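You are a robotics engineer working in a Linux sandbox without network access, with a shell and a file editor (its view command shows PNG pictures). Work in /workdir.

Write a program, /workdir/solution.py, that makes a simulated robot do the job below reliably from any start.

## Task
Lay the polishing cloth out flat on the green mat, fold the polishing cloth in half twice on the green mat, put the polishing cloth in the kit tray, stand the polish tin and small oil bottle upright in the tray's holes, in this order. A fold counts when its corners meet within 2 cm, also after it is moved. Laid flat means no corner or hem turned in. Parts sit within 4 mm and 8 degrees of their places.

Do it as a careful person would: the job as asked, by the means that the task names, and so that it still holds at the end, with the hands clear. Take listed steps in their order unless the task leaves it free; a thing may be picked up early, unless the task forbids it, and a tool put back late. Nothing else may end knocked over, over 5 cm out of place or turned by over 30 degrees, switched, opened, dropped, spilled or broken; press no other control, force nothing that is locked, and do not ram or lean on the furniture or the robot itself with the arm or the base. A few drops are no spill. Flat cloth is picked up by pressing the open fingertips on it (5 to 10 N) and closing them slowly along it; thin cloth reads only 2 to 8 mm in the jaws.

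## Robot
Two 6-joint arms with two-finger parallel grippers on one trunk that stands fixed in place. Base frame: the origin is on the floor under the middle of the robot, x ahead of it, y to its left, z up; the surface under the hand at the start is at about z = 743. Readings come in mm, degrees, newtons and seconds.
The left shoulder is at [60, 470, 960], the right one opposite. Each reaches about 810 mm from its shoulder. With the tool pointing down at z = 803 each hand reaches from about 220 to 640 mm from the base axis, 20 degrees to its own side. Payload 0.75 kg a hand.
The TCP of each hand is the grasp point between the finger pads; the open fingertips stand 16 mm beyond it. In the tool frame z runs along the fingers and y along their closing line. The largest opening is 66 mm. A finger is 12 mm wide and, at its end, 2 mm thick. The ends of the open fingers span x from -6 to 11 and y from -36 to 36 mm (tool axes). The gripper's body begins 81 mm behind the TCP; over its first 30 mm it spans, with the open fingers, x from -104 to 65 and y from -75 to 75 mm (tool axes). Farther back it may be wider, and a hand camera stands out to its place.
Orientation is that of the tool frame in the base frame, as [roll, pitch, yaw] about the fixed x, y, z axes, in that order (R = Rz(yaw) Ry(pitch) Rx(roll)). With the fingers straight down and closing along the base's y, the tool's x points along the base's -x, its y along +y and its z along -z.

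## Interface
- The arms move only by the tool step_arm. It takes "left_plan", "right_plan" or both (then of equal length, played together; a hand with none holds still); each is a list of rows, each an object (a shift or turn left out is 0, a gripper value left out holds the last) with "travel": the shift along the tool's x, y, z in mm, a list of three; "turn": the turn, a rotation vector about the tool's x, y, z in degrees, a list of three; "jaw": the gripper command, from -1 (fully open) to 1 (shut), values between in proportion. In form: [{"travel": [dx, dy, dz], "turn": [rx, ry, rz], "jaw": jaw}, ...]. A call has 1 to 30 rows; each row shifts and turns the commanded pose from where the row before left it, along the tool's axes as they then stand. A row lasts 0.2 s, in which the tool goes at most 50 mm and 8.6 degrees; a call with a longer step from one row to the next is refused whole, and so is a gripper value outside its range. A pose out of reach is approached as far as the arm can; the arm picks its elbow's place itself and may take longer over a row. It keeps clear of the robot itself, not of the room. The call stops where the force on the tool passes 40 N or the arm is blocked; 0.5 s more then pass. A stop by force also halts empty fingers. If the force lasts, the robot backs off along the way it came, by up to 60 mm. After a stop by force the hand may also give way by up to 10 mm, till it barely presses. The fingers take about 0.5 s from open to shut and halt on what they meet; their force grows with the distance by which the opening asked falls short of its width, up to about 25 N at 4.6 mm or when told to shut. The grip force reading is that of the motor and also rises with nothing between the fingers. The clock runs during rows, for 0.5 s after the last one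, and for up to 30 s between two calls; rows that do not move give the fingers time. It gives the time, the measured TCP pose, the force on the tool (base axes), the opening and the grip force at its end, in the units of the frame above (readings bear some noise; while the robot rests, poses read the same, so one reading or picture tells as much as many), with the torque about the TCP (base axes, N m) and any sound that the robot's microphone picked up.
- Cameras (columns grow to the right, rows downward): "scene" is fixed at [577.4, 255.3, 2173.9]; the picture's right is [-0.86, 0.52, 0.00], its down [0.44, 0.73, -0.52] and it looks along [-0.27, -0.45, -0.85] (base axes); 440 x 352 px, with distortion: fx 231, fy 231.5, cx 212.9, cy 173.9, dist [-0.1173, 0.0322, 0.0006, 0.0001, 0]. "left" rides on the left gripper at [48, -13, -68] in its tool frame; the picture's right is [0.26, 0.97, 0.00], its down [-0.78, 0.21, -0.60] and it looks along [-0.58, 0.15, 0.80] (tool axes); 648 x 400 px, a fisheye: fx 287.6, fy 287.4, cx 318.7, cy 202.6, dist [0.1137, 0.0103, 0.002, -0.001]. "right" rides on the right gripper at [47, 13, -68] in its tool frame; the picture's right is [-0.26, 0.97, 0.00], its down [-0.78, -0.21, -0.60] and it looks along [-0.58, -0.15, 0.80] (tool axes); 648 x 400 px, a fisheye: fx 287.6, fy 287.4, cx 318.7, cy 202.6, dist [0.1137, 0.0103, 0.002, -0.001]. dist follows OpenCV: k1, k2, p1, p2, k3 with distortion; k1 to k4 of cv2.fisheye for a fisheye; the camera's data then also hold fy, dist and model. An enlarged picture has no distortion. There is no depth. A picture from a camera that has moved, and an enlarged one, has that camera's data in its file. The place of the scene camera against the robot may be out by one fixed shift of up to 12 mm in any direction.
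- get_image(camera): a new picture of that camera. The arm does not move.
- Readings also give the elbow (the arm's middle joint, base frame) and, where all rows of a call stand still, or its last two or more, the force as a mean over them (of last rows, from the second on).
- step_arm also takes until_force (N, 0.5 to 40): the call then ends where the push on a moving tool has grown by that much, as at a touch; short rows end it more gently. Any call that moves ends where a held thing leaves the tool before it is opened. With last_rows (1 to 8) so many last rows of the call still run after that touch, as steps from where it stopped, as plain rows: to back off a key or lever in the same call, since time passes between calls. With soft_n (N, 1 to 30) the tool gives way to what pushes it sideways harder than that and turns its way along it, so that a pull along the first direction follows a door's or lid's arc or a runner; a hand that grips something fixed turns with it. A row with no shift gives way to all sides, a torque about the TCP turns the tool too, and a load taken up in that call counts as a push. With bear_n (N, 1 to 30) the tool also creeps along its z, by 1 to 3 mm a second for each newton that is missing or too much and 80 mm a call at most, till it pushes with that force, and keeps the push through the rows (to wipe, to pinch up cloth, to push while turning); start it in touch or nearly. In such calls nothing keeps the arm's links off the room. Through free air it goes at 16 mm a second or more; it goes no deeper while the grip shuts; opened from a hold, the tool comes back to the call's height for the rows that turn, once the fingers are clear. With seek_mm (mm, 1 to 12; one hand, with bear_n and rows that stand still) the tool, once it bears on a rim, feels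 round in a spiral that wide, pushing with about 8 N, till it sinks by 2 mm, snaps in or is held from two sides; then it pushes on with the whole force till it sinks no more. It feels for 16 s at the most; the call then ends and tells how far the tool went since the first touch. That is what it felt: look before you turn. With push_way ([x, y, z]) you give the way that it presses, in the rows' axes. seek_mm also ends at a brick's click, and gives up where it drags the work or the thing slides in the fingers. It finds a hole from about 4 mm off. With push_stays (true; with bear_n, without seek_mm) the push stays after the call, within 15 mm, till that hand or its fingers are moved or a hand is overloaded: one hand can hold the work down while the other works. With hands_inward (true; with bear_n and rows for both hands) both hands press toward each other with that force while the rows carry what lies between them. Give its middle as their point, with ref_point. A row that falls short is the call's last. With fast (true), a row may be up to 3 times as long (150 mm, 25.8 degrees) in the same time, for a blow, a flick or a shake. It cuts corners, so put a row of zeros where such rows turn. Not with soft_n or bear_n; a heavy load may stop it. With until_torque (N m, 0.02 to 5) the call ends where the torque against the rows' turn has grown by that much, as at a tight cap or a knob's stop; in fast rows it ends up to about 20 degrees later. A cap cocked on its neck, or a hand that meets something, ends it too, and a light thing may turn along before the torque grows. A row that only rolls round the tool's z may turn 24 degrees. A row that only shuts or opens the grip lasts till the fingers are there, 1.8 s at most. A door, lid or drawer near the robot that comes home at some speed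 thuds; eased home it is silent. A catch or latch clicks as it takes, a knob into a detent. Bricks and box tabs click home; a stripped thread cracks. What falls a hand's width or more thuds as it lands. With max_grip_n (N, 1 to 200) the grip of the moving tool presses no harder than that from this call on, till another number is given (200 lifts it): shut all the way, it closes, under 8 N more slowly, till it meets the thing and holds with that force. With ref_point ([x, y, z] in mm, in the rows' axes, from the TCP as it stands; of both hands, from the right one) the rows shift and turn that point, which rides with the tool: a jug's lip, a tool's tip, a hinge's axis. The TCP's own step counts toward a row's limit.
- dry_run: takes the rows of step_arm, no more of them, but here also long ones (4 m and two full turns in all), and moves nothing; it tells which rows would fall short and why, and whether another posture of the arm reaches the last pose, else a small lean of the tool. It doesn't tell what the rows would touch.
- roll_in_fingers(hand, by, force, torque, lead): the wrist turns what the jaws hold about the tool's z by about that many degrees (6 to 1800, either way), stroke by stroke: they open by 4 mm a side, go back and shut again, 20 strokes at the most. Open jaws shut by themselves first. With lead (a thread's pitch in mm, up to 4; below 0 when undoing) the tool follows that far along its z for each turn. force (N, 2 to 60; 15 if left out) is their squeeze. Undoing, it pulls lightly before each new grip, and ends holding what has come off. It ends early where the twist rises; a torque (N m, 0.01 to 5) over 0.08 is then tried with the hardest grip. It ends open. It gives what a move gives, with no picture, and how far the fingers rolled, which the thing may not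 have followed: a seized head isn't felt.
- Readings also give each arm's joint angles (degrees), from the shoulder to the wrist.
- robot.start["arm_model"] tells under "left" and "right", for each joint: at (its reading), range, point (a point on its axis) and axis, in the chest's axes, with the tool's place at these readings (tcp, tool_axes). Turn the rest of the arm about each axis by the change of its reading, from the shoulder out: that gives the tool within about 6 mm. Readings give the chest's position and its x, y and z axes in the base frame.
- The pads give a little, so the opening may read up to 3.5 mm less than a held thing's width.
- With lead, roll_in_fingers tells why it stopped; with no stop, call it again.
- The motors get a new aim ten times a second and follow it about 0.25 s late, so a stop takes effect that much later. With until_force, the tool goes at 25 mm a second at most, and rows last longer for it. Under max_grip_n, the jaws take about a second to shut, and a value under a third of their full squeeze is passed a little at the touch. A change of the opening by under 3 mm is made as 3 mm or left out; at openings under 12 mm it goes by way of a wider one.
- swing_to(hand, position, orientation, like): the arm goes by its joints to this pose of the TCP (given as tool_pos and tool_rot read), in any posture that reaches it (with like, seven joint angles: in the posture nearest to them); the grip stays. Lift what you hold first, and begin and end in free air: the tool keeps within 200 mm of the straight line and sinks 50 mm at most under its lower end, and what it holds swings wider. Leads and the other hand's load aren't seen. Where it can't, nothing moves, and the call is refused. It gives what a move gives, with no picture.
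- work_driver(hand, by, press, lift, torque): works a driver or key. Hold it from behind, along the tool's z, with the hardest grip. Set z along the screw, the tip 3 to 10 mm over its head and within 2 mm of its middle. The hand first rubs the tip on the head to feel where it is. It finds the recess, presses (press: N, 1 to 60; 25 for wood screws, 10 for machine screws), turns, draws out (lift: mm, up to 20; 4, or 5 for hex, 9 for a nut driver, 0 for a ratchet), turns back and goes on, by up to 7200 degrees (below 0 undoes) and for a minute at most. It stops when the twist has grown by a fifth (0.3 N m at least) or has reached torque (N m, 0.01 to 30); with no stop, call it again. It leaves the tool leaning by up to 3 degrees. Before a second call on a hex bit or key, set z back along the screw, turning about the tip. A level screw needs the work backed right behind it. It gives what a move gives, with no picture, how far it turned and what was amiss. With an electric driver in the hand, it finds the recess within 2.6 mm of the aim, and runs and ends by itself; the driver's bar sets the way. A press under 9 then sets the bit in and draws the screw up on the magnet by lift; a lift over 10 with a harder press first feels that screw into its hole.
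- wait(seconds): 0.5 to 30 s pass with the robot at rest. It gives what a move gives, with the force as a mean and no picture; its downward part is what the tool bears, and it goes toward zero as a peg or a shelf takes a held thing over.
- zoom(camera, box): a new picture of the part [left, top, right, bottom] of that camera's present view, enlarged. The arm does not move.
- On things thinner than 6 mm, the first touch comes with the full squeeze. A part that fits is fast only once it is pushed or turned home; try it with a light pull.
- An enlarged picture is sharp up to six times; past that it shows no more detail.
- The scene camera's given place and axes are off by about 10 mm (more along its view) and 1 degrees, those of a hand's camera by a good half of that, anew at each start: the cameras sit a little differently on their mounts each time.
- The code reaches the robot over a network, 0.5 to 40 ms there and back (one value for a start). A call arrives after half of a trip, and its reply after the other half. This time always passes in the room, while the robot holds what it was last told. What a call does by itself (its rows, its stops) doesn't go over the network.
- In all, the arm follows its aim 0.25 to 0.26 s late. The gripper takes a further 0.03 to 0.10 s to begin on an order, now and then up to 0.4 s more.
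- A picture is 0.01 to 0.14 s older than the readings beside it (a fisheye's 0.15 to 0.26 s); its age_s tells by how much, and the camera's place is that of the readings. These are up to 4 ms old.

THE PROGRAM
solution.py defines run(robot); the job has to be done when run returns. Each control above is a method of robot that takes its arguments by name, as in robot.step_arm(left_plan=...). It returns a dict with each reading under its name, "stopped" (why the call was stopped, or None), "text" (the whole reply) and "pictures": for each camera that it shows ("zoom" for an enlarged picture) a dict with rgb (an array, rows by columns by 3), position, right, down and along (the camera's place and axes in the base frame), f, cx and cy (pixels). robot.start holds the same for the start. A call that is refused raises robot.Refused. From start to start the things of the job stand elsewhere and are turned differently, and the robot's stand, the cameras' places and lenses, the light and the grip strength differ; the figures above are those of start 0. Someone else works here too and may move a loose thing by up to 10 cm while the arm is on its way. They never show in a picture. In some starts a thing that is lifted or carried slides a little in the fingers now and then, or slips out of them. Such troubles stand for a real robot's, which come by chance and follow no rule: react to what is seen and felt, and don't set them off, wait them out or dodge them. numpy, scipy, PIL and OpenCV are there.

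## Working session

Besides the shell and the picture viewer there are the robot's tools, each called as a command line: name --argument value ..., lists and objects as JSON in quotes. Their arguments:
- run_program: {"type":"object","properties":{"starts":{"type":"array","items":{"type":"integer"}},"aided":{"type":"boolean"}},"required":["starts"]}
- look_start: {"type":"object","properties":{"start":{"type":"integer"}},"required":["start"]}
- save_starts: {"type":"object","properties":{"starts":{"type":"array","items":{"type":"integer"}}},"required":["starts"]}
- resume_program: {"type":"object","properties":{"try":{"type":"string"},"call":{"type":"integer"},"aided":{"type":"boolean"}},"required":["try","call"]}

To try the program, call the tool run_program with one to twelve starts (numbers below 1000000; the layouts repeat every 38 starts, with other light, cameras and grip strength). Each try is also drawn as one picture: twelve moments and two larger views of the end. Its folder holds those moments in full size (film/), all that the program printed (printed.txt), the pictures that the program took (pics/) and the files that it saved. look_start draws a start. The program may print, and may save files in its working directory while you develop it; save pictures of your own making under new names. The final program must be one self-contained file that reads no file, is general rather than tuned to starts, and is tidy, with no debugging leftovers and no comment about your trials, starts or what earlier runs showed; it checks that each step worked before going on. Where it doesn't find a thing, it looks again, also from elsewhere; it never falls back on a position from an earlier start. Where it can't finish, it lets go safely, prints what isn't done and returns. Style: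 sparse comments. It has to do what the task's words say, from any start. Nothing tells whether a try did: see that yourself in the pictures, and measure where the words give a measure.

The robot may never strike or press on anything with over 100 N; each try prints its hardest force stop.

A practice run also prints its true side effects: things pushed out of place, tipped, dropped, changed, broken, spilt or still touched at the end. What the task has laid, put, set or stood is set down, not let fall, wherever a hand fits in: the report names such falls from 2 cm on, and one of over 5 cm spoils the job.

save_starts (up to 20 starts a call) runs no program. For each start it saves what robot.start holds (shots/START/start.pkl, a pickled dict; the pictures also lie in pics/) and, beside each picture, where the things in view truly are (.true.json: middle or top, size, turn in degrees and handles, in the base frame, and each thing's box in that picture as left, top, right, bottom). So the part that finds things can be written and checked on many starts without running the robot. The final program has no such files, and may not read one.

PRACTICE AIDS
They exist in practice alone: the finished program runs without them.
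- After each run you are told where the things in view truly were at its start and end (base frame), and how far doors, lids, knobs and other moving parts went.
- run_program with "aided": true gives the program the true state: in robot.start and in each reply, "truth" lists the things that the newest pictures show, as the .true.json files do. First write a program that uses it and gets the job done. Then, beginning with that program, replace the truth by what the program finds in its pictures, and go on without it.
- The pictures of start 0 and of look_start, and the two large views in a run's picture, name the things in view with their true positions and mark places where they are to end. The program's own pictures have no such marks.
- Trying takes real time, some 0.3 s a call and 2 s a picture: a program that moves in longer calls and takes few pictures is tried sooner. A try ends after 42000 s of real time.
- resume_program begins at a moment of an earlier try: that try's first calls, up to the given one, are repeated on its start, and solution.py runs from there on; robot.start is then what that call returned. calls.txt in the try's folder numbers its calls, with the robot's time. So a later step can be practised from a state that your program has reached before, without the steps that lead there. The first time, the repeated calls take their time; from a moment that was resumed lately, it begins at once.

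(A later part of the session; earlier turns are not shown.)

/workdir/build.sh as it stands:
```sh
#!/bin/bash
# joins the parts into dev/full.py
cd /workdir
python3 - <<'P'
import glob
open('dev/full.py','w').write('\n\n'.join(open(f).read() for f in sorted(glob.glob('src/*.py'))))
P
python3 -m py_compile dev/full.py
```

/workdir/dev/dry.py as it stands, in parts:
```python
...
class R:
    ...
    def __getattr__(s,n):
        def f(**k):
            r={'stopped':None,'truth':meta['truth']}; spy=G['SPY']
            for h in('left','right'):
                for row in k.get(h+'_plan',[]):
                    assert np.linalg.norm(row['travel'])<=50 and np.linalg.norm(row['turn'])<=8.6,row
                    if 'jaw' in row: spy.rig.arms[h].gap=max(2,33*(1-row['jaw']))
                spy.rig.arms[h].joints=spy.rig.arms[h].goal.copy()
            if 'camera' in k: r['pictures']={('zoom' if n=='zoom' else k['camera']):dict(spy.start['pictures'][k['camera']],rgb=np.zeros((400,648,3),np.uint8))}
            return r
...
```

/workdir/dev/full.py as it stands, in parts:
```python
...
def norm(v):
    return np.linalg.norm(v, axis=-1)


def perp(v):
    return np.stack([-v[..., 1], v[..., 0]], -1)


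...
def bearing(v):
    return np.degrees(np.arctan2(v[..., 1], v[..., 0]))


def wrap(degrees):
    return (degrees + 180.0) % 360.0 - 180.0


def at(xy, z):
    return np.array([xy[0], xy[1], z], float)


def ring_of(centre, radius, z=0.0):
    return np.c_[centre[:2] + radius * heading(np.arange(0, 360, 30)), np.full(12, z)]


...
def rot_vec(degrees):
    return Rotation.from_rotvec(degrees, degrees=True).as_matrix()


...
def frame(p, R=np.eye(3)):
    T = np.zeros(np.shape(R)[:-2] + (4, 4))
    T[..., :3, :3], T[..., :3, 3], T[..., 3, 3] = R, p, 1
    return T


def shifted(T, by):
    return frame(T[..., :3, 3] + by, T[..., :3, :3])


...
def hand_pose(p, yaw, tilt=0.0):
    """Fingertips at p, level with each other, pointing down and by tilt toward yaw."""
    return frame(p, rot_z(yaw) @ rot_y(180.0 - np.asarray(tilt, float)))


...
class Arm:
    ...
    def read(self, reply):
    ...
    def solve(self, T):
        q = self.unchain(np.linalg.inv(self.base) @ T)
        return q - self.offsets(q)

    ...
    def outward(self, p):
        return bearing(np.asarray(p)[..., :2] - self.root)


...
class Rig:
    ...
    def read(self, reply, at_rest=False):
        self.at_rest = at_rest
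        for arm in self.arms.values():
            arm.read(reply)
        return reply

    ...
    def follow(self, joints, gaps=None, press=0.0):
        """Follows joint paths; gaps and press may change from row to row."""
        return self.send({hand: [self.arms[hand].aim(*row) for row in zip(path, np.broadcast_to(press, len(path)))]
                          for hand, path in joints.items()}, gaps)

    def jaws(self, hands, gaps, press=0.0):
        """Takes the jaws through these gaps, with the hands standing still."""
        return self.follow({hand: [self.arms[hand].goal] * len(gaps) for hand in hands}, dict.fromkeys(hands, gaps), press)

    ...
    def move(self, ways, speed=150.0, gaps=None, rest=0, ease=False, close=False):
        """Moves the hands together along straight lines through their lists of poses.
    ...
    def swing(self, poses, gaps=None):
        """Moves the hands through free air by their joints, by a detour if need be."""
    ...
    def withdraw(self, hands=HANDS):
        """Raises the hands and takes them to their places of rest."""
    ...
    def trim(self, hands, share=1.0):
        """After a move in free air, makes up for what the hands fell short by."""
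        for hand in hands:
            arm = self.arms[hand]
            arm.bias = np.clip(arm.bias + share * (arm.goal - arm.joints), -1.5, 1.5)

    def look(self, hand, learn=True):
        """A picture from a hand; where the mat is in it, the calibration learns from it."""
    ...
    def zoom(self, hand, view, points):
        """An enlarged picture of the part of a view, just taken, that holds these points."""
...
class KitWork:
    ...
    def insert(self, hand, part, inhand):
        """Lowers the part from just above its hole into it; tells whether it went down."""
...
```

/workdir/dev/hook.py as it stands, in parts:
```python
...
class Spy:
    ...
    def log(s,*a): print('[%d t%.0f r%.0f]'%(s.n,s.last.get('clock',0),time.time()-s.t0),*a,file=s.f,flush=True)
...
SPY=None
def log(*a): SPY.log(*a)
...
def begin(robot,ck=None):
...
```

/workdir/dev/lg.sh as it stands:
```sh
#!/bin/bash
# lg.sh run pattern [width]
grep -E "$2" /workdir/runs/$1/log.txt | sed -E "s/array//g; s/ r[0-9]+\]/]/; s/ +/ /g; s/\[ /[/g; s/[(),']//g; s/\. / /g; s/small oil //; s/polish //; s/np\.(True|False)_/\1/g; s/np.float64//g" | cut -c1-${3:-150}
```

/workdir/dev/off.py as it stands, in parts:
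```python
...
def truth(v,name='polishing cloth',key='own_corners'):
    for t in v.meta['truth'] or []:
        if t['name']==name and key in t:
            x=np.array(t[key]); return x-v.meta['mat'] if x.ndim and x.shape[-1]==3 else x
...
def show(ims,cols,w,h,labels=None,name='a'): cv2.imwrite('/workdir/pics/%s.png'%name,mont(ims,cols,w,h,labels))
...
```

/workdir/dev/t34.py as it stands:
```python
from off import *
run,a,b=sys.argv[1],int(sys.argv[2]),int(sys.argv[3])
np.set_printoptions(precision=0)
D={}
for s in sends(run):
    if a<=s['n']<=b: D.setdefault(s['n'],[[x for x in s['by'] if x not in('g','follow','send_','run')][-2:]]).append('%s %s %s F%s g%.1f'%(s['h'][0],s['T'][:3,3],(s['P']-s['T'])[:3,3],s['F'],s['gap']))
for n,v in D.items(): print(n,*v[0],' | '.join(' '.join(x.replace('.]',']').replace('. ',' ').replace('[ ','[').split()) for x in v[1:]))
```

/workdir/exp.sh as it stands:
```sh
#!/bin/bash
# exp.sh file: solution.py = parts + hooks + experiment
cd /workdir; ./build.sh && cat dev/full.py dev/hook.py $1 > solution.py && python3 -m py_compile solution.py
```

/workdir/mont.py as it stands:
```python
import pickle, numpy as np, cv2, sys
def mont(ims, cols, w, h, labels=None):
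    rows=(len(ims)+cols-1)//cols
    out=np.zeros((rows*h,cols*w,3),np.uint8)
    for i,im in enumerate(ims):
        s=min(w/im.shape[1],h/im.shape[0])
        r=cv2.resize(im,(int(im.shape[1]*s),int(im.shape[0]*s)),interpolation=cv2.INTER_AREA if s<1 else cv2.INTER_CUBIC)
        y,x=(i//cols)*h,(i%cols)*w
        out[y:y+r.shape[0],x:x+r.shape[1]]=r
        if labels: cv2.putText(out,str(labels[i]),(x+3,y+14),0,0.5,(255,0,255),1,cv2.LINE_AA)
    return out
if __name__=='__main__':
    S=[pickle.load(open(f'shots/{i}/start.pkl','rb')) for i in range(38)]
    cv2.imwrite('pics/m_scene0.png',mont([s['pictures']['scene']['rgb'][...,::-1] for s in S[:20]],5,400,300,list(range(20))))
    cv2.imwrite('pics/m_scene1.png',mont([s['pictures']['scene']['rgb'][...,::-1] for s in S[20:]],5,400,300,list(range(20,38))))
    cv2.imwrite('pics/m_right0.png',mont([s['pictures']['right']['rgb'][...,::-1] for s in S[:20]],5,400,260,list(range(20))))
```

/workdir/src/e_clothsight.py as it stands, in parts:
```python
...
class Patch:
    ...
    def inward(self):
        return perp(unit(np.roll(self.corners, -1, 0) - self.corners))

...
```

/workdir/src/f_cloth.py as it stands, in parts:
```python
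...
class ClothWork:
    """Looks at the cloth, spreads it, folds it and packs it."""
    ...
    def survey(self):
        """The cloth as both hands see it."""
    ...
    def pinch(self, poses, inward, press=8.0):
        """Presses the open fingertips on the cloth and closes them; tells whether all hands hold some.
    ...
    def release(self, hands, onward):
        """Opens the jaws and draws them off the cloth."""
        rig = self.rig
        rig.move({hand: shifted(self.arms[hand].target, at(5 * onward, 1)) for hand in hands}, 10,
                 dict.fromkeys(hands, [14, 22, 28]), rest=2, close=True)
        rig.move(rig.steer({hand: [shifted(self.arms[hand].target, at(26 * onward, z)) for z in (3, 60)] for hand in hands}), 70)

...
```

View /workdir/pics/a.png

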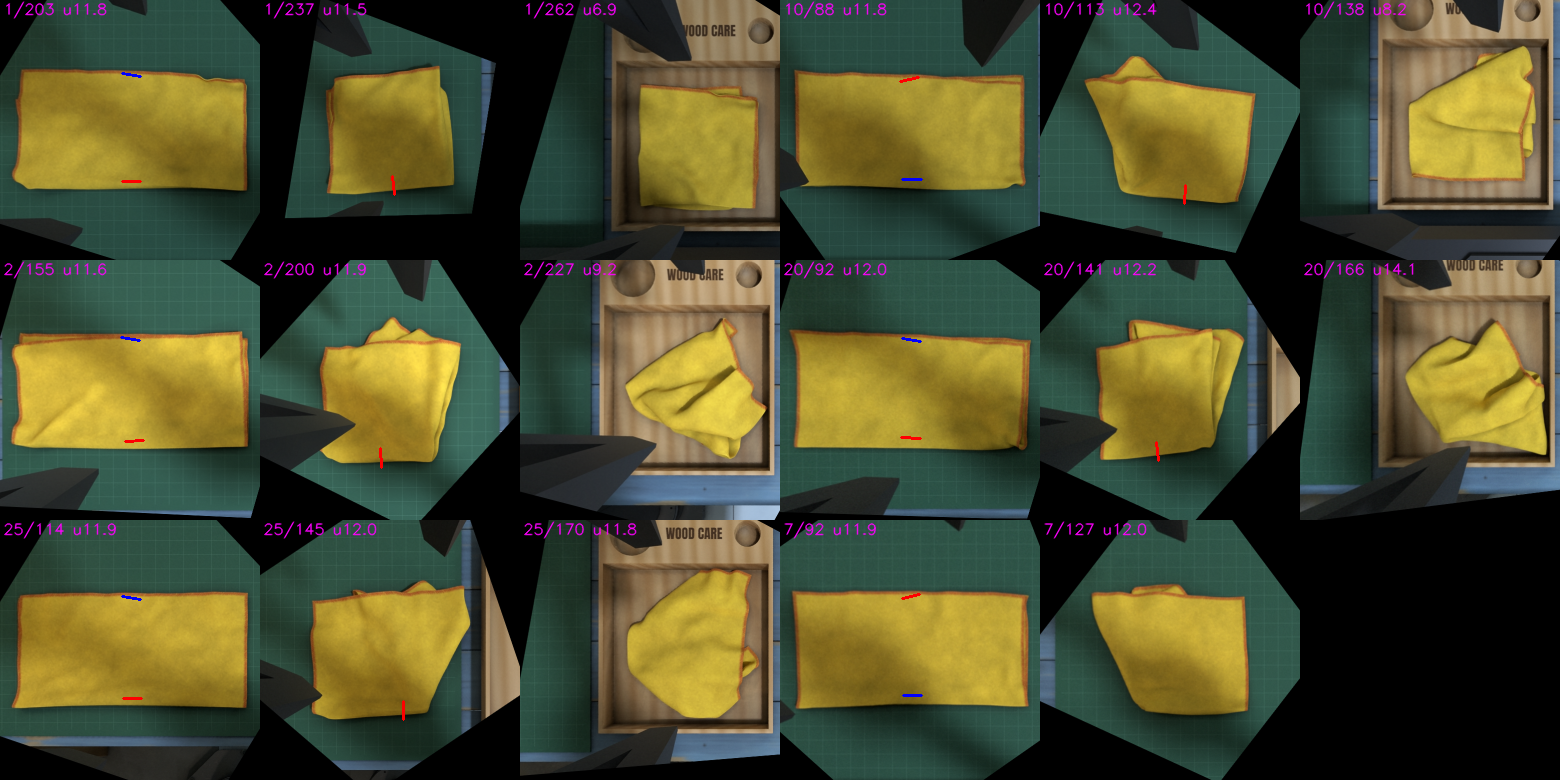

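```bash
cd /workdir && for s in 1 10 2 20 25 7; do grep -A40 -m1 "fold True" runs/030_start$s/log.txt | grep -m1 patch | grep -o '\[\[.*\]\]' | tr -d ','; done; grep -h CHECK runs/030_start{10,1,25}/log.txt | cut -d' ' -f1,5 | tr '\n' ' '; cd dev; python3 t34.py 030_start10 92 94; cd ..
cat > dev/e17.py <<'E'
def scoop(rig,hand,p,n,roll,gap,slide,depth,press,yawsign=None,out=6):
    arm=rig.arms[hand]
    yaw=min((bearing(n)+s*90 for s in(1,-1)),key=lambda y:abs(wrap(y-arm.outward(p))))
    R=rot_vec(-roll*at(perp(n),0))@hand_pose(np.zeros(3),yaw)[:3,:3]; jaw=at(n*np.cos(np.radians(roll)),np.sin(np.radians(roll)))
    def P(d,g,z=0): return frame(at(p+d*n,z+0.5)+jaw*g/2,R)
    rig.swing({hand:P(-out,gap,60)},{hand:gap}); rig.move({hand:P(-out,gap,16)},70); rig.trim([hand]); rig.move({hand:P(-out,gap)},30,close=True)
    rig.jaws([hand],[gap]*2,[press/2,press]); F=arm.force[2]; e0=(arm.pose-arm.target)[:3,3]
    if slide:
        rig.follow({hand:arm.solve(np.array([P(d,gap) for d in np.linspace(-out,slide,6)[1:]]))},None,press)
    G=np.r_[np.linspace(gap,0,7)[1:],0]; D=np.r_[np.linspace(slide or -out,depth,7)[1:],depth]
    if rig.follow({hand:arm.solve(np.array([P(d,g) for d,g in zip(D,G)]))},{hand:G},press): rig.jaws([hand],[0,0,0],press)
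    e=(arm.pose-P(depth,0))[:3,3]; rig.jaws([hand],[0])
    finish(rig,hand,P(depth,0),p,n,'r%d g%d s%d d%d p%d'%(roll,gap,slide,depth,press),'F%.0f z%.1f lag%.1f z%.1f'%(F,e0[2],e[:2]@n,e[2]))
def finish(rig,hand,T,p,n,tag,info):
    arm=rig.arms[hand]
    rig.move({hand:shifted(T,at(22*n,38))},50,close=True); g=arm.gap
    v=rig.look(hand,False); rig.zoom(hand,v,np.vstack([ring_of(p+10*n,45,0),ring_of(p+22*n,25,45)])); t=SPY.truth()
    log('TRIAL',hand[0],tag,'gap',g,info,t[:,2].astype(int))
    rig.move({hand:shifted(T,at(-2*n,5))},50,close=True); W.release([hand],-n)
def ridge(rig,hand,p,n,gap,depth,press):
    arm=rig.arms[hand]; yaw=min((bearing(n)+s for s in(0,180)),key=lambda y:abs(wrap(y-arm.outward(p))))
    T=hand_pose(at(p+depth*n,1),yaw); W.PINCH_GAP=gap; W.pinch({hand:T},{hand:n},press); W.PINCH_GAP=26
    finish(rig,hand,T,p,n,'ridge g%d d%d p%d'%(gap,depth,press),'')
def spot(P,way,t):
    i=np.argmax(P.inward@way); m=P.middles[i]+t*np.abs(perp(P.inward[i])).round()
    return P.ring[np.argmin(norm(P.ring-m))],P.inward[i]
E
cat > dev/e17a.py <<'E'
@guarded
def run(robot):
    global SNAP,W
    SNAP=False; rig=begin(robot,'030_start10/ck_88.pkl'); W=ClothWork(rig); P=SPY.extra['P']; rig.withdraw()
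    scoop(rig,'right',*spot(P,[0,1],45),45,16,14,16,3)
    scoop(rig,'right',*spot(P,[0,1],-25),25,26,0,18,5)
    scoop(rig,'right',*spot(P,[-1,0],-110),10,26,0,18,8)
    scoop(rig,'right',*spot(P,[-1,0],-55),0,26,0,18,12)
    ridge(rig,'right',*spot(P,[-1,0],0),44,6,17); rig.withdraw()
    scoop(rig,'left',*spot(P,[0,-1],45),35,16,12,16,3)
    scoop(rig,'left',*spot(P,[0,-1],-25),10,36,0,12,12)
    ridge(rig,'left',*spot(P,[-1,0],140),26,3,25)
E
cat dev/e17.py dev/e17a.py > /tmp/e.py; ./exp.sh /tmp/e.py
cat > dev/t39.py <<'E'
from off import *
import re
ims=[];lab=[]
for run in sys.argv[1].split(','):
  d=glob.glob('/workdir/runs/'+run+'*')[0]
  for l in open(d+'/log.txt'):
    m=re.match(r'\[(\d+) .*\] TRIAL (.*)',l)
    if m: print(m[2]); ims.append(cv2.imread(glob.glob(d+'/v/%04d_*.png'%int(m[1]))[0])[::-1,::-1].copy()); lab.append(m[2].split(' gap')[0])
    elif re.search('STOP(?!.*held)|Error|Failure',l): print(l[:150].strip())
show(ims,4,330,220,lab)
E
```

```text
[[85 150 1] [65 -166 3] [71 -167 1] [42 157 3]]
[[76 103 12] [62 -216 4] [73 -218 1] [59 99 5]]
[[22 206 8] [16 -113 1] [22 -107 13] [3 209 13]]
[[20 140 18] [5 -179 9] [11 -187 3] [13 133 9]]
[[-33 155 1] [-30 151 3] [-28 -173 8] [-38 -161 7]]
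[[78 156 12] [70 -167 15] [72 -173 10] [62 142 6]]
[58 flat [58 fold [88 fold [118 pack [178 flat [178 fold [203 fold [242 pack [93 flat [93 fold [114 fold [150 pack 92 pinch jaws l [-76 -57 3] [1 -1 1] F[1 -8 23] g25.9 | r [67 -55 1] [0 -1 1] F[-1 -3 25] g25.8
```

resume_program --try "030_start10" --call 88 --aided true

```text
start 10: the program ran to its end; ended at 144 s after 2 calls; force stops 0; side effects: none; picture: runs/031_start10/film.png
truly, at the start (base frame, mm): polishing cloth middle [373.0, -40.0, 757.0], its own corners [[345.0, 59.0, 753.0], [378.0, -47.0, 744.0], [452.0, -190.0, 747.0], [308.0, 12.0, 744.0]], 27% lying open; green mat top [393.0, -19.0, 743.0], turned -90.0 degrees; kit tray top [314.0, -404.0, 745.0], turned -90.0 degrees; polish tin middle [247.0, 307.0, 754.0], turned 86.0 degrees; small oil bottle middle [528.0, 299.0, 777.0], turned 171.0 degrees; kit tray middle [353.0, -404.0, 755.0], turned -90.0 degrees
truly, at the end (base frame, mm): polishing cloth middle [386.0, -75.0, 745.0], its own corners [[469.0, 84.0, 755.0], [455.0, -235.0, 747.0], [466.0, -237.0, 744.0], [452.0, 80.0, 748.0]], 50% lying open; green mat top [393.0, -19.0, 743.0], turned -90.0 degrees; kit tray top [314.0, -404.0, 745.0], turned -90.0 degrees; polish tin middle [247.0, 307.0, 754.0], turned 86.0 degrees; small oil bottle middle [528.0, 299.0, 777.0], turned 171.0 degrees; kit tray middle [353.0, -404.0, 755.0], turned -90.0 degrees; teak offcut middle [768.0, -379.0, 751.0], turned -102.0 degrees; four-slot shelf middle [383.0, 680.0, 746.0], turned -90.0 degrees; sample fob middle [554.0, 620.0, 760.0], turned -90.0 degrees; three-slot shelf middle [473.0, 680.0, 746.0], turned -90.0 degrees; yellow sample disc middle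 [602.0, 631.0, 773.0], turned -90.0 degrees; sample fob middle [554.0, 667.0, 760.0], turned -90.0 degrees; enamel can middle [778.0, -519.0, 767.0], turned -81.0 degrees
EXC Failure('a move was out of reach or in the way of something')
```

```bash
cd /workdir/dev && python3 t39.py 031
```

```text
raise Failure("a move was out of reach or in the way of something")
devmod.Failure: a move was out of reach or in the way of somethingTraceback (most recent call last):
  File "/workdir/dev/t39.py", line 10, in <module>
    show(ims,4,330,220,lab)
    ~~~~^^^^^^^^^^^^^^^^^^^
  File "/workdir/dev/off.py", line 18, in show
    def show(ims,cols,w,h,labels=None,name='a'): cv2.imwrite('/workdir/pics/%s.png'%name,mont(ims,cols,w,h,labels))
                                                 ~~~~~~~~~~~^^^^^^^^^^^^^^^^^^^^^^^^^^^^^^^^^^^^^^^^^^^^^^^^^^^^^^^
cv2.error: OpenCV(4.12.0) /io/opencv/modules/imgcodecs/src/loadsave.cpp:1146: error: (-215:Assertion failed) !_img.empty() in function 'imwrite'
```

```bash
cd /workdir && dev/lg.sh 031_start10 INFEAS 200; python3 - <<'E'
import sys; sys.path.insert(0,'/workdir/dev')
from off import *
n=np.array([1.,0]); print((rot_vec(-30*at(perp(n),0))@hand_pose(np.zeros(3),90)[:3,:3])[:,2])
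E
sed -i "s/r={'stopped':None,/r={'stopped':None,'text':'',/" dev/dry.py
sed -i 's/45,16,14,16,3/40,16,14,16,3/' dev/e17a.py; sed -i 's/P(-out,gap,16)},70)/P(-out,gap,16)},70,close=True); log("margin",arm.margin(P(0,gap)),arm.solve(P(0,gap)))/' dev/e17.py; cat dev/e17.py dev/e17a.py > /tmp/e.py; ./exp.sh /tmp/e.py; python3 dev/dry.py 030_start10 88 9000 | grep -E "margin|Error|Fail|INFE" | cut -c1-200
```

```text
[90 t144] INFEASIBLE rows [1] of 2 apart 591 [right [35.3 -219.3 22.2] [12  34.6 114.1 70.6 46.6 -43.9] m29 r-8]
[ 0.5   0.   -0.87]
[91 t0 r0] margin 27.733151471713498 [ 15.   35.7 112.9  67.3  41.7 -39.2]
[105 t0 r0] margin 13.637738520890483 [ 27.   25.8 124.4  52.9  27.6 -18. ]
[118 t0 r0] margin 20.53650822143227 [ 33.7  47.5  75.2   6.5  65.2 -56.2]
[131 t0 r1] margin 20.135570271589238 [ 41.2  47.9  74.1   0.2  57.5 -45.7]
[159 t0 r1] margin 19.06980838579338 [36.1 42.5 93.5 53.9 33.1 -6.5]
[173 t0 r1] margin 27.43484721612058 [50.8 40.6 88.6  7.8 42.4 46.3]
```

```bash
cd /workdir && sed -i 's/45),40,16,14/45),33,16,14/; s/45),35,16,12/45),45,16,12/' dev/e17a.py; cat dev/e17.py dev/e17a.py > /tmp/e.py; ./exp.sh /tmp/e.py
```

```text
(no output)
```

resume_program --try "030_start10" --call 88 --aided true

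```text
start 10: the program ran to its end; ended at 313 s after 126 calls; force stops 2, the hardest at 55 N; side effects: none; picture: runs/032_start10/film.png
truly, at the start (base frame, mm): polishing cloth middle [373.0, -40.0, 757.0], its own corners [[345.0, 59.0, 753.0], [378.0, -47.0, 744.0], [452.0, -190.0, 747.0], [308.0, 12.0, 744.0]], 27% lying open; green mat top [393.0, -19.0, 743.0], turned -90.0 degrees; kit tray top [314.0, -404.0, 745.0], turned -90.0 degrees; polish tin middle [247.0, 307.0, 754.0], turned 86.0 degrees; small oil bottle middle [528.0, 299.0, 777.0], turned 171.0 degrees; kit tray middle [353.0, -404.0, 755.0], turned -90.0 degrees
truly, at the end (base frame, mm): polishing cloth middle [390.0, -102.0, 747.0], its own corners [[488.0, 23.0, 752.0], [453.0, -252.0, 750.0], [471.0, -252.0, 744.0], [469.0, 28.0, 749.0]], 48% lying open; green mat top [393.0, -19.0, 743.0], turned -90.0 degrees; kit tray top [314.0, -404.0, 745.0], turned -90.0 degrees; polish tin middle [247.0, 307.0, 754.0], turned 86.0 degrees; small oil bottle middle [528.0, 299.0, 777.0], turned 171.0 degrees; kit tray middle [353.0, -404.0, 755.0], turned -90.0 degrees; teal dowel middle [340.0, -749.0, 783.0], turned -90.0 degrees; teal dowel middle [378.0, -749.0, 783.0], turned -90.0 degrees; teal dowel middle [302.0, -749.0, 783.0], turned -90.0 degrees; teal dowel middle [416.0, -749.0, 783.0], turned -90.0 degrees; teal dowel middle [454.0, -749.0, 783.0], turned -90.0 degrees
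```

```bash
cd /workdir/dev && python3 t39.py 032
```

```text
[95 t149 r10] STOP step_arm stopped in row 2 (right hand): the force on the tool passed
r r33 g16 s14 d16 p3 gap 1.6 F12 z1.6 lag-8.6 z6.1 [12 38  1  5]
r r25 g26 s0 d18 p5 gap 0.0 F18 z2.7 lag-2.0 z2.4 [12  5  1  5]
r r10 g26 s0 d18 p8 gap 2.1 F14 z0.4 lag-6.6 z5.1 [12 17 32  5]
r r0 g26 s0 d18 p12 gap 1.3 F21 z1.8 lag-4.0 z2.7 [19  5  1  7]
r ridge g44 d6 p17 gap 7.3  [12  6  1  6]
l r45 g16 s12 d16 p3 gap 0.0 F8 z0.2 lag-5.5 z-0.3 [9 7 1 6]
[178 t258 r245] STOP step_arm stopped in row 7 (left hand): the force on the tool passed i
l r10 g36 s0 d12 p12 gap 0.0 F17 z-1.1 lag-16.0 z-1.1 [9 7 1 6]
l ridge g26 d3 p25 gap 0.0  [9 7 1 6]
```

View /workdir/pics/a.png

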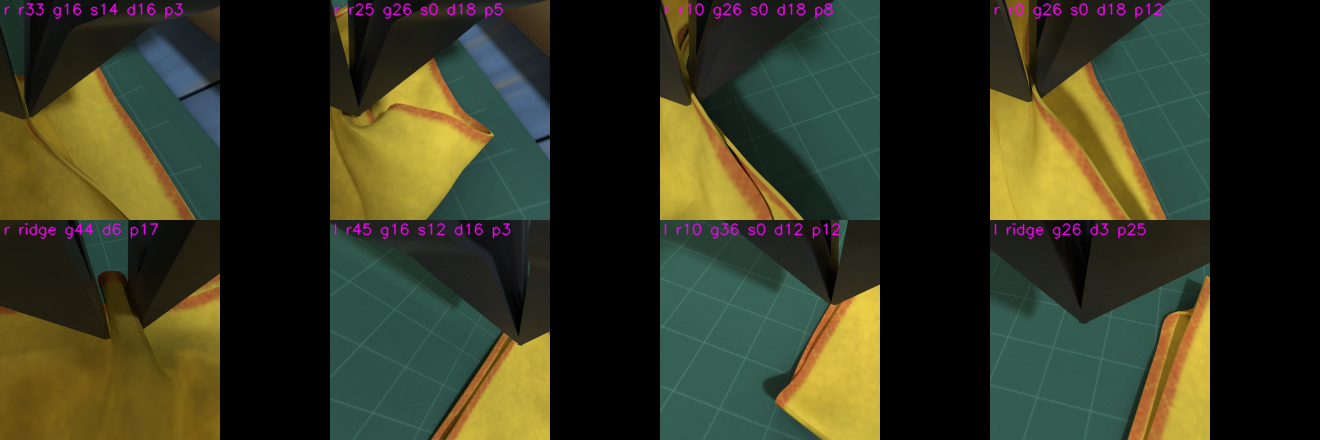

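```bash
cd /workdir && sed -i 's/at(22\*n,38)/at(14*n,32)/; s/ring_of(p+22\*n,25,45)/ring_of(p+22*n,35,35)/; s/at(-2\*n,5))},50,close=True); W.release(\[hand\],-n)/at(0*n,5))},50,close=True); W.release([hand],0*n)/' dev/e17.py; cat > dev/e17a.py <<'E'
def edge(rig,hand,p,n,gap,depth,press,roll=0):
    arm=rig.arms[hand]; yaw=min((bearing(n)+s*90 for s in(1,-1)),key=lambda y:abs(wrap(y-arm.outward(p))))
    T=frame(at(p+depth*n,2),rot_vec(-roll*at(perp(n),0))@hand_pose(np.zeros(3),yaw)[:3,:3]); W.PINCH_GAP=gap; W.pinch({hand:T},{hand:n},press); W.PINCH_GAP=26
    finish(rig,hand,T,p,n,'edge g%d d%d p%d r%d'%(gap,depth,press,roll),'')
@guarded
def run(robot):
    global SNAP,W
    SNAP=False; rig=begin(robot,'030_start10/ck_88.pkl'); W=ClothWork(rig); P=SPY.extra['P']; rig.withdraw()
    ridge(rig,'right',*spot(P,[-1,0],0),36,6,12)
    ridge(rig,'right',*spot(P,[-1,0],-60),44,6,6)
    edge(rig,'right',*spot(P,[-1,0],-115),36,11,8,6)
    edge(rig,'left',*spot(P,[0,-1],45),36,11,12)
    ridge(rig,'left',*spot(P,[0,-1],-15),44,12,12)
    ridge(rig,'right',*spot(P,[0,1],-15),36,2,12)
    edge(rig,'right',*spot(P,[0,1],45),44,16,8)
    ridge(rig,'left',*spot(P,[1,0],110),36,8,8)
E
cat dev/e17.py dev/e17a.py > /tmp/e.py; ./exp.sh /tmp/e.py; sed -i 's/show(ims,4,330,220/show(ims,8,200,200/' dev/t39.py
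```

```text
(no output)
```

resume_program --try "030_start10" --call 88 --aided true

```text
start 10: the program ran to its end; ended at 324 s after 136 calls; force stops 0; side effects: none; picture: runs/033_start10/film.png
truly, at the start (base frame, mm): polishing cloth middle [373.0, -40.0, 757.0], its own corners [[345.0, 59.0, 753.0], [378.0, -47.0, 744.0], [452.0, -190.0, 747.0], [308.0, 12.0, 744.0]], 27% lying open; green mat top [393.0, -19.0, 743.0], turned -90.0 degrees; kit tray top [314.0, -404.0, 745.0], turned -90.0 degrees; polish tin middle [247.0, 307.0, 754.0], turned 86.0 degrees; small oil bottle middle [528.0, 299.0, 777.0], turned 171.0 degrees; kit tray middle [353.0, -404.0, 755.0], turned -90.0 degrees
truly, at the end (base frame, mm): polishing cloth middle [393.0, -63.0, 746.0], its own corners [[457.0, 98.0, 758.0], [466.0, -214.0, 746.0], [471.0, -227.0, 744.0], [456.0, 91.0, 751.0]], 48% lying open; green mat top [393.0, -19.0, 743.0], turned -90.0 degrees; kit tray top [314.0, -404.0, 745.0], turned -90.0 degrees; polish tin middle [247.0, 307.0, 754.0], turned 86.0 degrees; small oil bottle middle [528.0, 299.0, 777.0], turned 171.0 degrees; kit tray middle [353.0, -404.0, 755.0], turned -90.0 degrees; teal dowel middle [340.0, -749.0, 783.0], turned -90.0 degrees; teal dowel middle [378.0, -749.0, 783.0], turned -90.0 degrees; teal dowel middle [302.0, -749.0, 783.0], turned -90.0 degrees; teal dowel middle [416.0, -749.0, 783.0], turned -90.0 degrees; teal dowel middle [454.0, -749.0, 783.0], turned -90.0 degrees
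```

```bash
cd /workdir/dev && python3 t39.py 033
```

```text
r ridge g36 d6 p12 gap 1.9  [6 4 1 7]
r ridge g44 d6 p6 gap 7.6  [5 3 1 7]
r edge g36 d11 p8 r6 gap 1.9  [ 5 20  1  7]
l edge g36 d11 p12 r0 gap 2.9  [43  3  1 40]
l ridge g44 d12 p12 gap 3.1  [15  3  1  8]
r ridge g36 d2 p12 gap 0.0  [15  3  1  8]
r edge g44 d16 p8 r0 gap 1.6  [15 12  1  8]
l ridge g36 d8 p8 gap 1.6  [14  3  1  7]
```

View /workdir/pics/a.png

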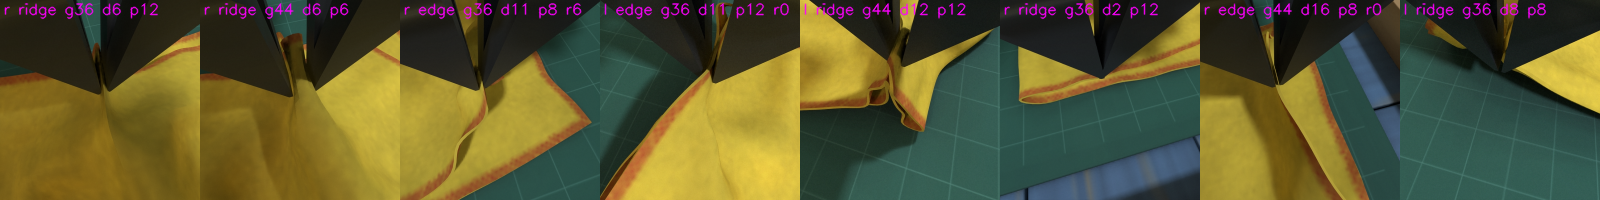

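```bash
cd /workdir && python3 - <<'E'
s=open('dev/e17a.py').read(); i=s.index("@guarded"); open('dev/e17.py','a').write(s[:i])
open('dev/e17a.py','w').write('''@guarded
def run(robot):
    global SNAP,W
    SNAP=False; rig=begin(robot,'030_start10/ck_88.pkl'); W=ClothWork(rig); P=SPY.extra['P']; rig.withdraw()
    for k,(g,d,p,r) in enumerate([(28,7,18,0),(28,7,18,3),(36,12,18,2),(22,7,18,3)]):
        o=[0,35,-35,15][k]
        if k: P=W.survey()
        for h,w,t in(('right',[-1,0],o),('left',[0,-1],o),('right',[0,1],o),('right',[-1,0],o-90)): edge(rig,h,*spot(P,w,t),g,d,p,r)
''')
E
cat dev/e17.py dev/e17a.py > /tmp/e.py; ./exp.sh /tmp/e.py
```

```text
(no output)
```

resume_program --try "030_start10" --call 88 --aided true

```text
start 10: the program ran to its end; ended at 564 s after 320 calls; force stops 0; side effects: none; picture: runs/034_start10/film.png
truly, at the start (base frame, mm): polishing cloth middle [373.0, -40.0, 757.0], its own corners [[345.0, 59.0, 753.0], [378.0, -47.0, 744.0], [452.0, -190.0, 747.0], [308.0, 12.0, 744.0]], 27% lying open; green mat top [393.0, -19.0, 743.0], turned -90.0 degrees; kit tray top [314.0, -404.0, 745.0], turned -90.0 degrees; polish tin middle [247.0, 307.0, 754.0], turned 86.0 degrees; small oil bottle middle [528.0, 299.0, 777.0], turned 171.0 degrees; kit tray middle [353.0, -404.0, 755.0], turned -90.0 degrees
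truly, at the end (base frame, mm): polishing cloth middle [431.0, -87.0, 746.0], its own corners [[504.0, 79.0, 747.0], [534.0, -219.0, 744.0], [515.0, -238.0, 744.0], [468.0, 76.0, 751.0]], 50% lying open; green mat top [393.0, -19.0, 743.0], turned -90.0 degrees; kit tray top [314.0, -404.0, 745.0], turned -90.0 degrees; polish tin middle [247.0, 307.0, 754.0], turned 86.0 degrees; small oil bottle middle [528.0, 299.0, 777.0], turned 171.0 degrees; kit tray middle [353.0, -404.0, 755.0], turned -90.0 degrees; teak offcut middle [768.0, -379.0, 751.0], turned -102.0 degrees; four-slot shelf middle [383.0, 680.0, 746.0], turned -90.0 degrees; sample fob middle [554.0, 620.0, 760.0], turned -90.0 degrees; three-slot shelf middle [473.0, 680.0, 746.0], turned -90.0 degrees; yellow sample disc middle [602.0, 631.0, 773.0], turned -90.0 degrees; sample fob middle [554.0, 667.0, 760.0], turned -90.0 degrees
```

```bash
cd /workdir/dev && python3 t39.py 034
```

```text
r edge g28 d7 p18 r0 gap 2.1  [7 4 1 8]
l edge g28 d7 p18 r0 gap 1.9  [17  4  1 21]
r edge g28 d7 p18 r0 gap 1.6  [5 6 1 7]
r edge g28 d7 p18 r0 gap 2.4  [ 5 48  1  7]
[160 t246 r359] STOP short  can: row 3 (row 3: joint 2 at its end (1 is at the shoulder); short by 13.0 mm and 0.0 degrees)
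[162 t248 r361] STOP short  can: row 4 (row 4: joint 2 at its end (1 is at the shoulder); short by 6.0 mm and 0.0 degrees)
[164 t249 r364] STOP short  can: row 2 (row 2: joint 2 at its end (1 is at the shoulder); short by 10.0 mm and 1.0 degrees)
[166 t251 r371] STOP short  can: row 1 (row 1: joint 2 at its end (1 is at the shoulder); short by 19.0 mm and 2.0 degrees)
[168 t252 r377] STOP short  can: row 1 (row 1: joint 2 at its end (1 is at the shoulder); short by 10.0 mm and 1.0 degrees)
[171 t255 r382] STOP short  can: row 2 (row 2: joint 2 at its end (1 is at the shoulder); short by 9.0 mm and 1.0 degrees)
[173 t257 r387] STOP short  can: row 2 (row 2: joint 2 at its end (1 is at the shoulder); short by 11.0 mm and 1.0 degrees)
[175 t258 r391] STOP short  can: row 2 (row 2: joint 2 at its end (1 is at the shoulder); short by 6.0 mm and 1.0 degrees)
[177 t260 r396] STOP short  can: row 2 (row 2: joint 2 at its end (1 is at the shoulder); short by 19.0 mm and 2.0 degrees)
[183 t272 r425] STOP short  can: row 2 (row 2: joint 2 at its end (1 is at the shoulder); short by 6.0 mm and 0.0 degrees)
[185 t273 r433] STOP short  can: row 2 (row 2: joint 2 at its end (1 is at the shoulder); short by 20.0 mm and 2.0 degrees)
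[187 t275 r443] STOP short  can: row 1 (row 1: joint 2 at its end (1 is at the shoulder); short by 10.0 mm and 1.0 degrees)
[189 t277 r452] STOP short  can: row 1 (row 1: joint 2 at its end (1 is at the shoulder); short by 10.0 mm and 1.0 degrees)
r edge g28 d7 p18 r3 gap 0.0  [5 6 1 7]
[197 t283 r463] STOP short  can: row 3 (row 3: joint 2 at its end (1 is at the shoulder); short by 8.0 mm and 0.0 degrees)
l edge g28 d7 p18 r3 gap 2.9  [37  7  1 35]
r edge g28 d7 p18 r3 gap 2.2  [ 7 29 22  7]
r edge g28 d7 p18 r3 gap 1.9  [4 1 1 8]
r edge g36 d12 p18 r2 gap 6.1  [5 1 1 8]
l edge g36 d12 p18 r2 gap 3.9  [ 5  1  1 12]
r edge g36 d12 p18 r2 gap 1.6  [5 2 1 8]
r edge g36 d12 p18 r2 gap 2.2  [ 6 24  1  8]
[320 t455 r896] STOP short  can: row 3 (row 3: joint 2 at its end (1 is at the shoulder); short by 13.0 mm and 0.0 degrees)
[322 t457 r898] STOP short  can: row 5 (row 5: joint 2 at its end (1 is at the shoulder); short by 6.0 mm and 0.0 degrees)
[324 t459 r901] STOP short  can: row 2 (row 2: joint 2 at its end (1 is at the shoulder); short by 10.0 mm and 1.0 degrees)
[326 t461 r906] STOP short  can: row 1 (row 1: joint 2 at its end (1 is at the shoulder); short by 10.0 mm and 1.0 degrees)
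[332 t466 r919] STOP short  can: row 2 (row 2: joint 2 at its end (1 is at the shoulder); short by 6.0 mm and 0.0 degrees)
[334 t468 r925] STOP short  can: row 2 (row 2: joint 2 at its end (1 is at the shoulder); short by 20.0 mm and 2.0 degrees)
[336 t470 r932] STOP short  can: row 1 (row 1: joint 2 at its end (1 is at the shoulder); short by 10.0 mm and 1.0 degrees)
[343 t476 r953] STOP short  can: row 2 (row 2: joint 2 at its end (1 is at the shoulder); short by 20.0 mm and 2.0 degrees)
r edge g22 d7 p18 r3 gap 0.0  [5 1 1 8]
[353 t491 r985] STOP short  can: row 4 (row 4: joint 2 at its end (1 is at the shoulder); short by 8.0 mm and 0.0 degrees)
l edge g22 d7 p18 r3 gap 2.2  [41  1  1 40]
r edge g22 d7 p18 r3 gap 2.2  [5 3 9 7]
r edge g22 d7 p18 r3 gap 1.9  [7 1 1 8]
```

View /workdir/pics/a.png

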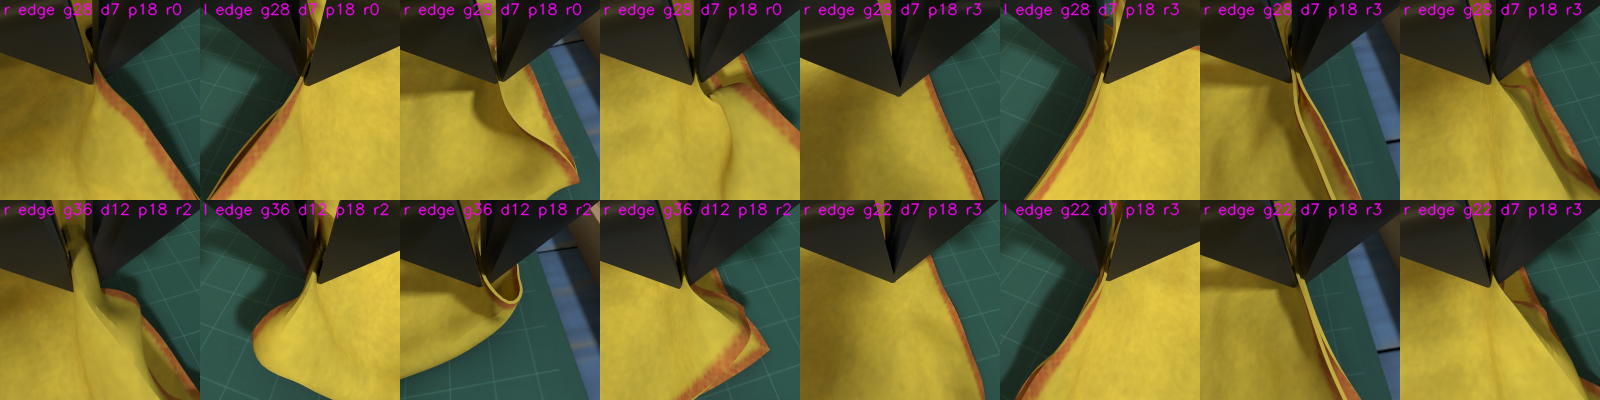

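```bash
cd /workdir; ls; ls dev; cat build.sh exp.sh; wc -l *.py dev/*.py parts/*.py 2>/dev/null | tail -80
```

```text
__pycache__
build.sh
dev
exp.sh
mont.py
old
pics
runs
shots
solution.py
src
start0
summ.py
__pycache__
cal.pkl
cam0.py
col.py
dry.py
e1.py
e10.py
e11.py
e12.py
e13.py
e14.py
e15.py
e16.py
e17.py
e17a.py
e2.py
e3.py
e4.py
e5.py
e6.py
e7.py
e8.py
e9.py
ed.py
full.py
hook.py
k0.py
lg.sh
m.py
off.py
ov.py
sp.py
sp.sh
t1.py
t10.py
t11.py
t12.py
t13.py
t14.py
t15.py
t16.py
t17.py
t18.py
t19.py
t2.py
t20.py
t21.py
t22.py
t23.py
t24.py
t25.py
t26.py
t27.py
t28.py
t29.py
t3.py
t30.py
t31.py
t32.py
t33.py
t34.py
t35.py
t36.py
t37.py
t38.py
t39.py
t4.py
t5.py
t6.py
t7.py
t8.py
t9.py
v0.py
z.py
zs.py
#!/bin/bash
# joins the parts into dev/full.py
cd /workdir
python3 - <<'P'
import glob
open('dev/full.py','w').write('\n\n'.join(open(f).read() for f in sorted(glob.glob('src/*.py'))))
P
python3 -m py_compile dev/full.py
#!/bin/bash
# exp.sh file: solution.py = parts + hooks + experiment
cd /workdir; ./build.sh && cat dev/full.py dev/hook.py $1 > solution.py && python3 -m py_compile solution.py
    16 mont.py
  1738 solution.py
    22 summ.py
    32 dev/cam0.py
    22 dev/col.py
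    19 dev/dry.py
    41 dev/e1.py
    19 dev/e10.py
    11 dev/e11.py
    26 dev/e12.py
     9 dev/e13.py
    17 dev/e14.py
     8 dev/e15.py
    13 dev/e16.py
    30 dev/e17.py
     8 dev/e17a.py
    18 dev/e2.py
    13 dev/e3.py
    24 dev/e4.py
    18 dev/e5.py
    17 dev/e6.py
    31 dev/e7.py
    23 dev/e8.py
    30 dev/e9.py
     5 dev/ed.py
  1565 dev/full.py
   135 dev/hook.py
    79 dev/k0.py
     7 dev/m.py
    43 dev/off.py
    12 dev/ov.py
    23 dev/sp.py
    11 dev/t1.py
    10 dev/t10.py
     6 dev/t11.py
    11 dev/t12.py
     3 dev/t13.py
     4 dev/t14.py
     7 dev/t15.py
     7 dev/t16.py
    13 dev/t17.py
    12 dev/t18.py
    12 dev/t19.py
    14 dev/t2.py
    11 dev/t20.py
     6 dev/t21.py
    18 dev/t22.py
    17 dev/t23.py
    15 dev/t24.py
    17 dev/t25.py
    17 dev/t26.py
     6 dev/t27.py
    13 dev/t28.py
    23 dev/t29.py
    26 dev/t3.py
    17 dev/t30.py
    16 dev/t31.py
    12 dev/t32.py
    13 dev/t33.py
     7 dev/t34.py
    20 dev/t35.py
    17 dev/t36.py
    10 dev/t37.py
     9 dev/t38.py
    10 dev/t39.py
    20 dev/t4.py
    15 dev/t5.py
     9 dev/t6.py
    21 dev/t7.py
    12 dev/t8.py
     6 dev/t9.py
    98 dev/v0.py
     3 dev/z.py
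     5 dev/zs.py
  4673 total
```

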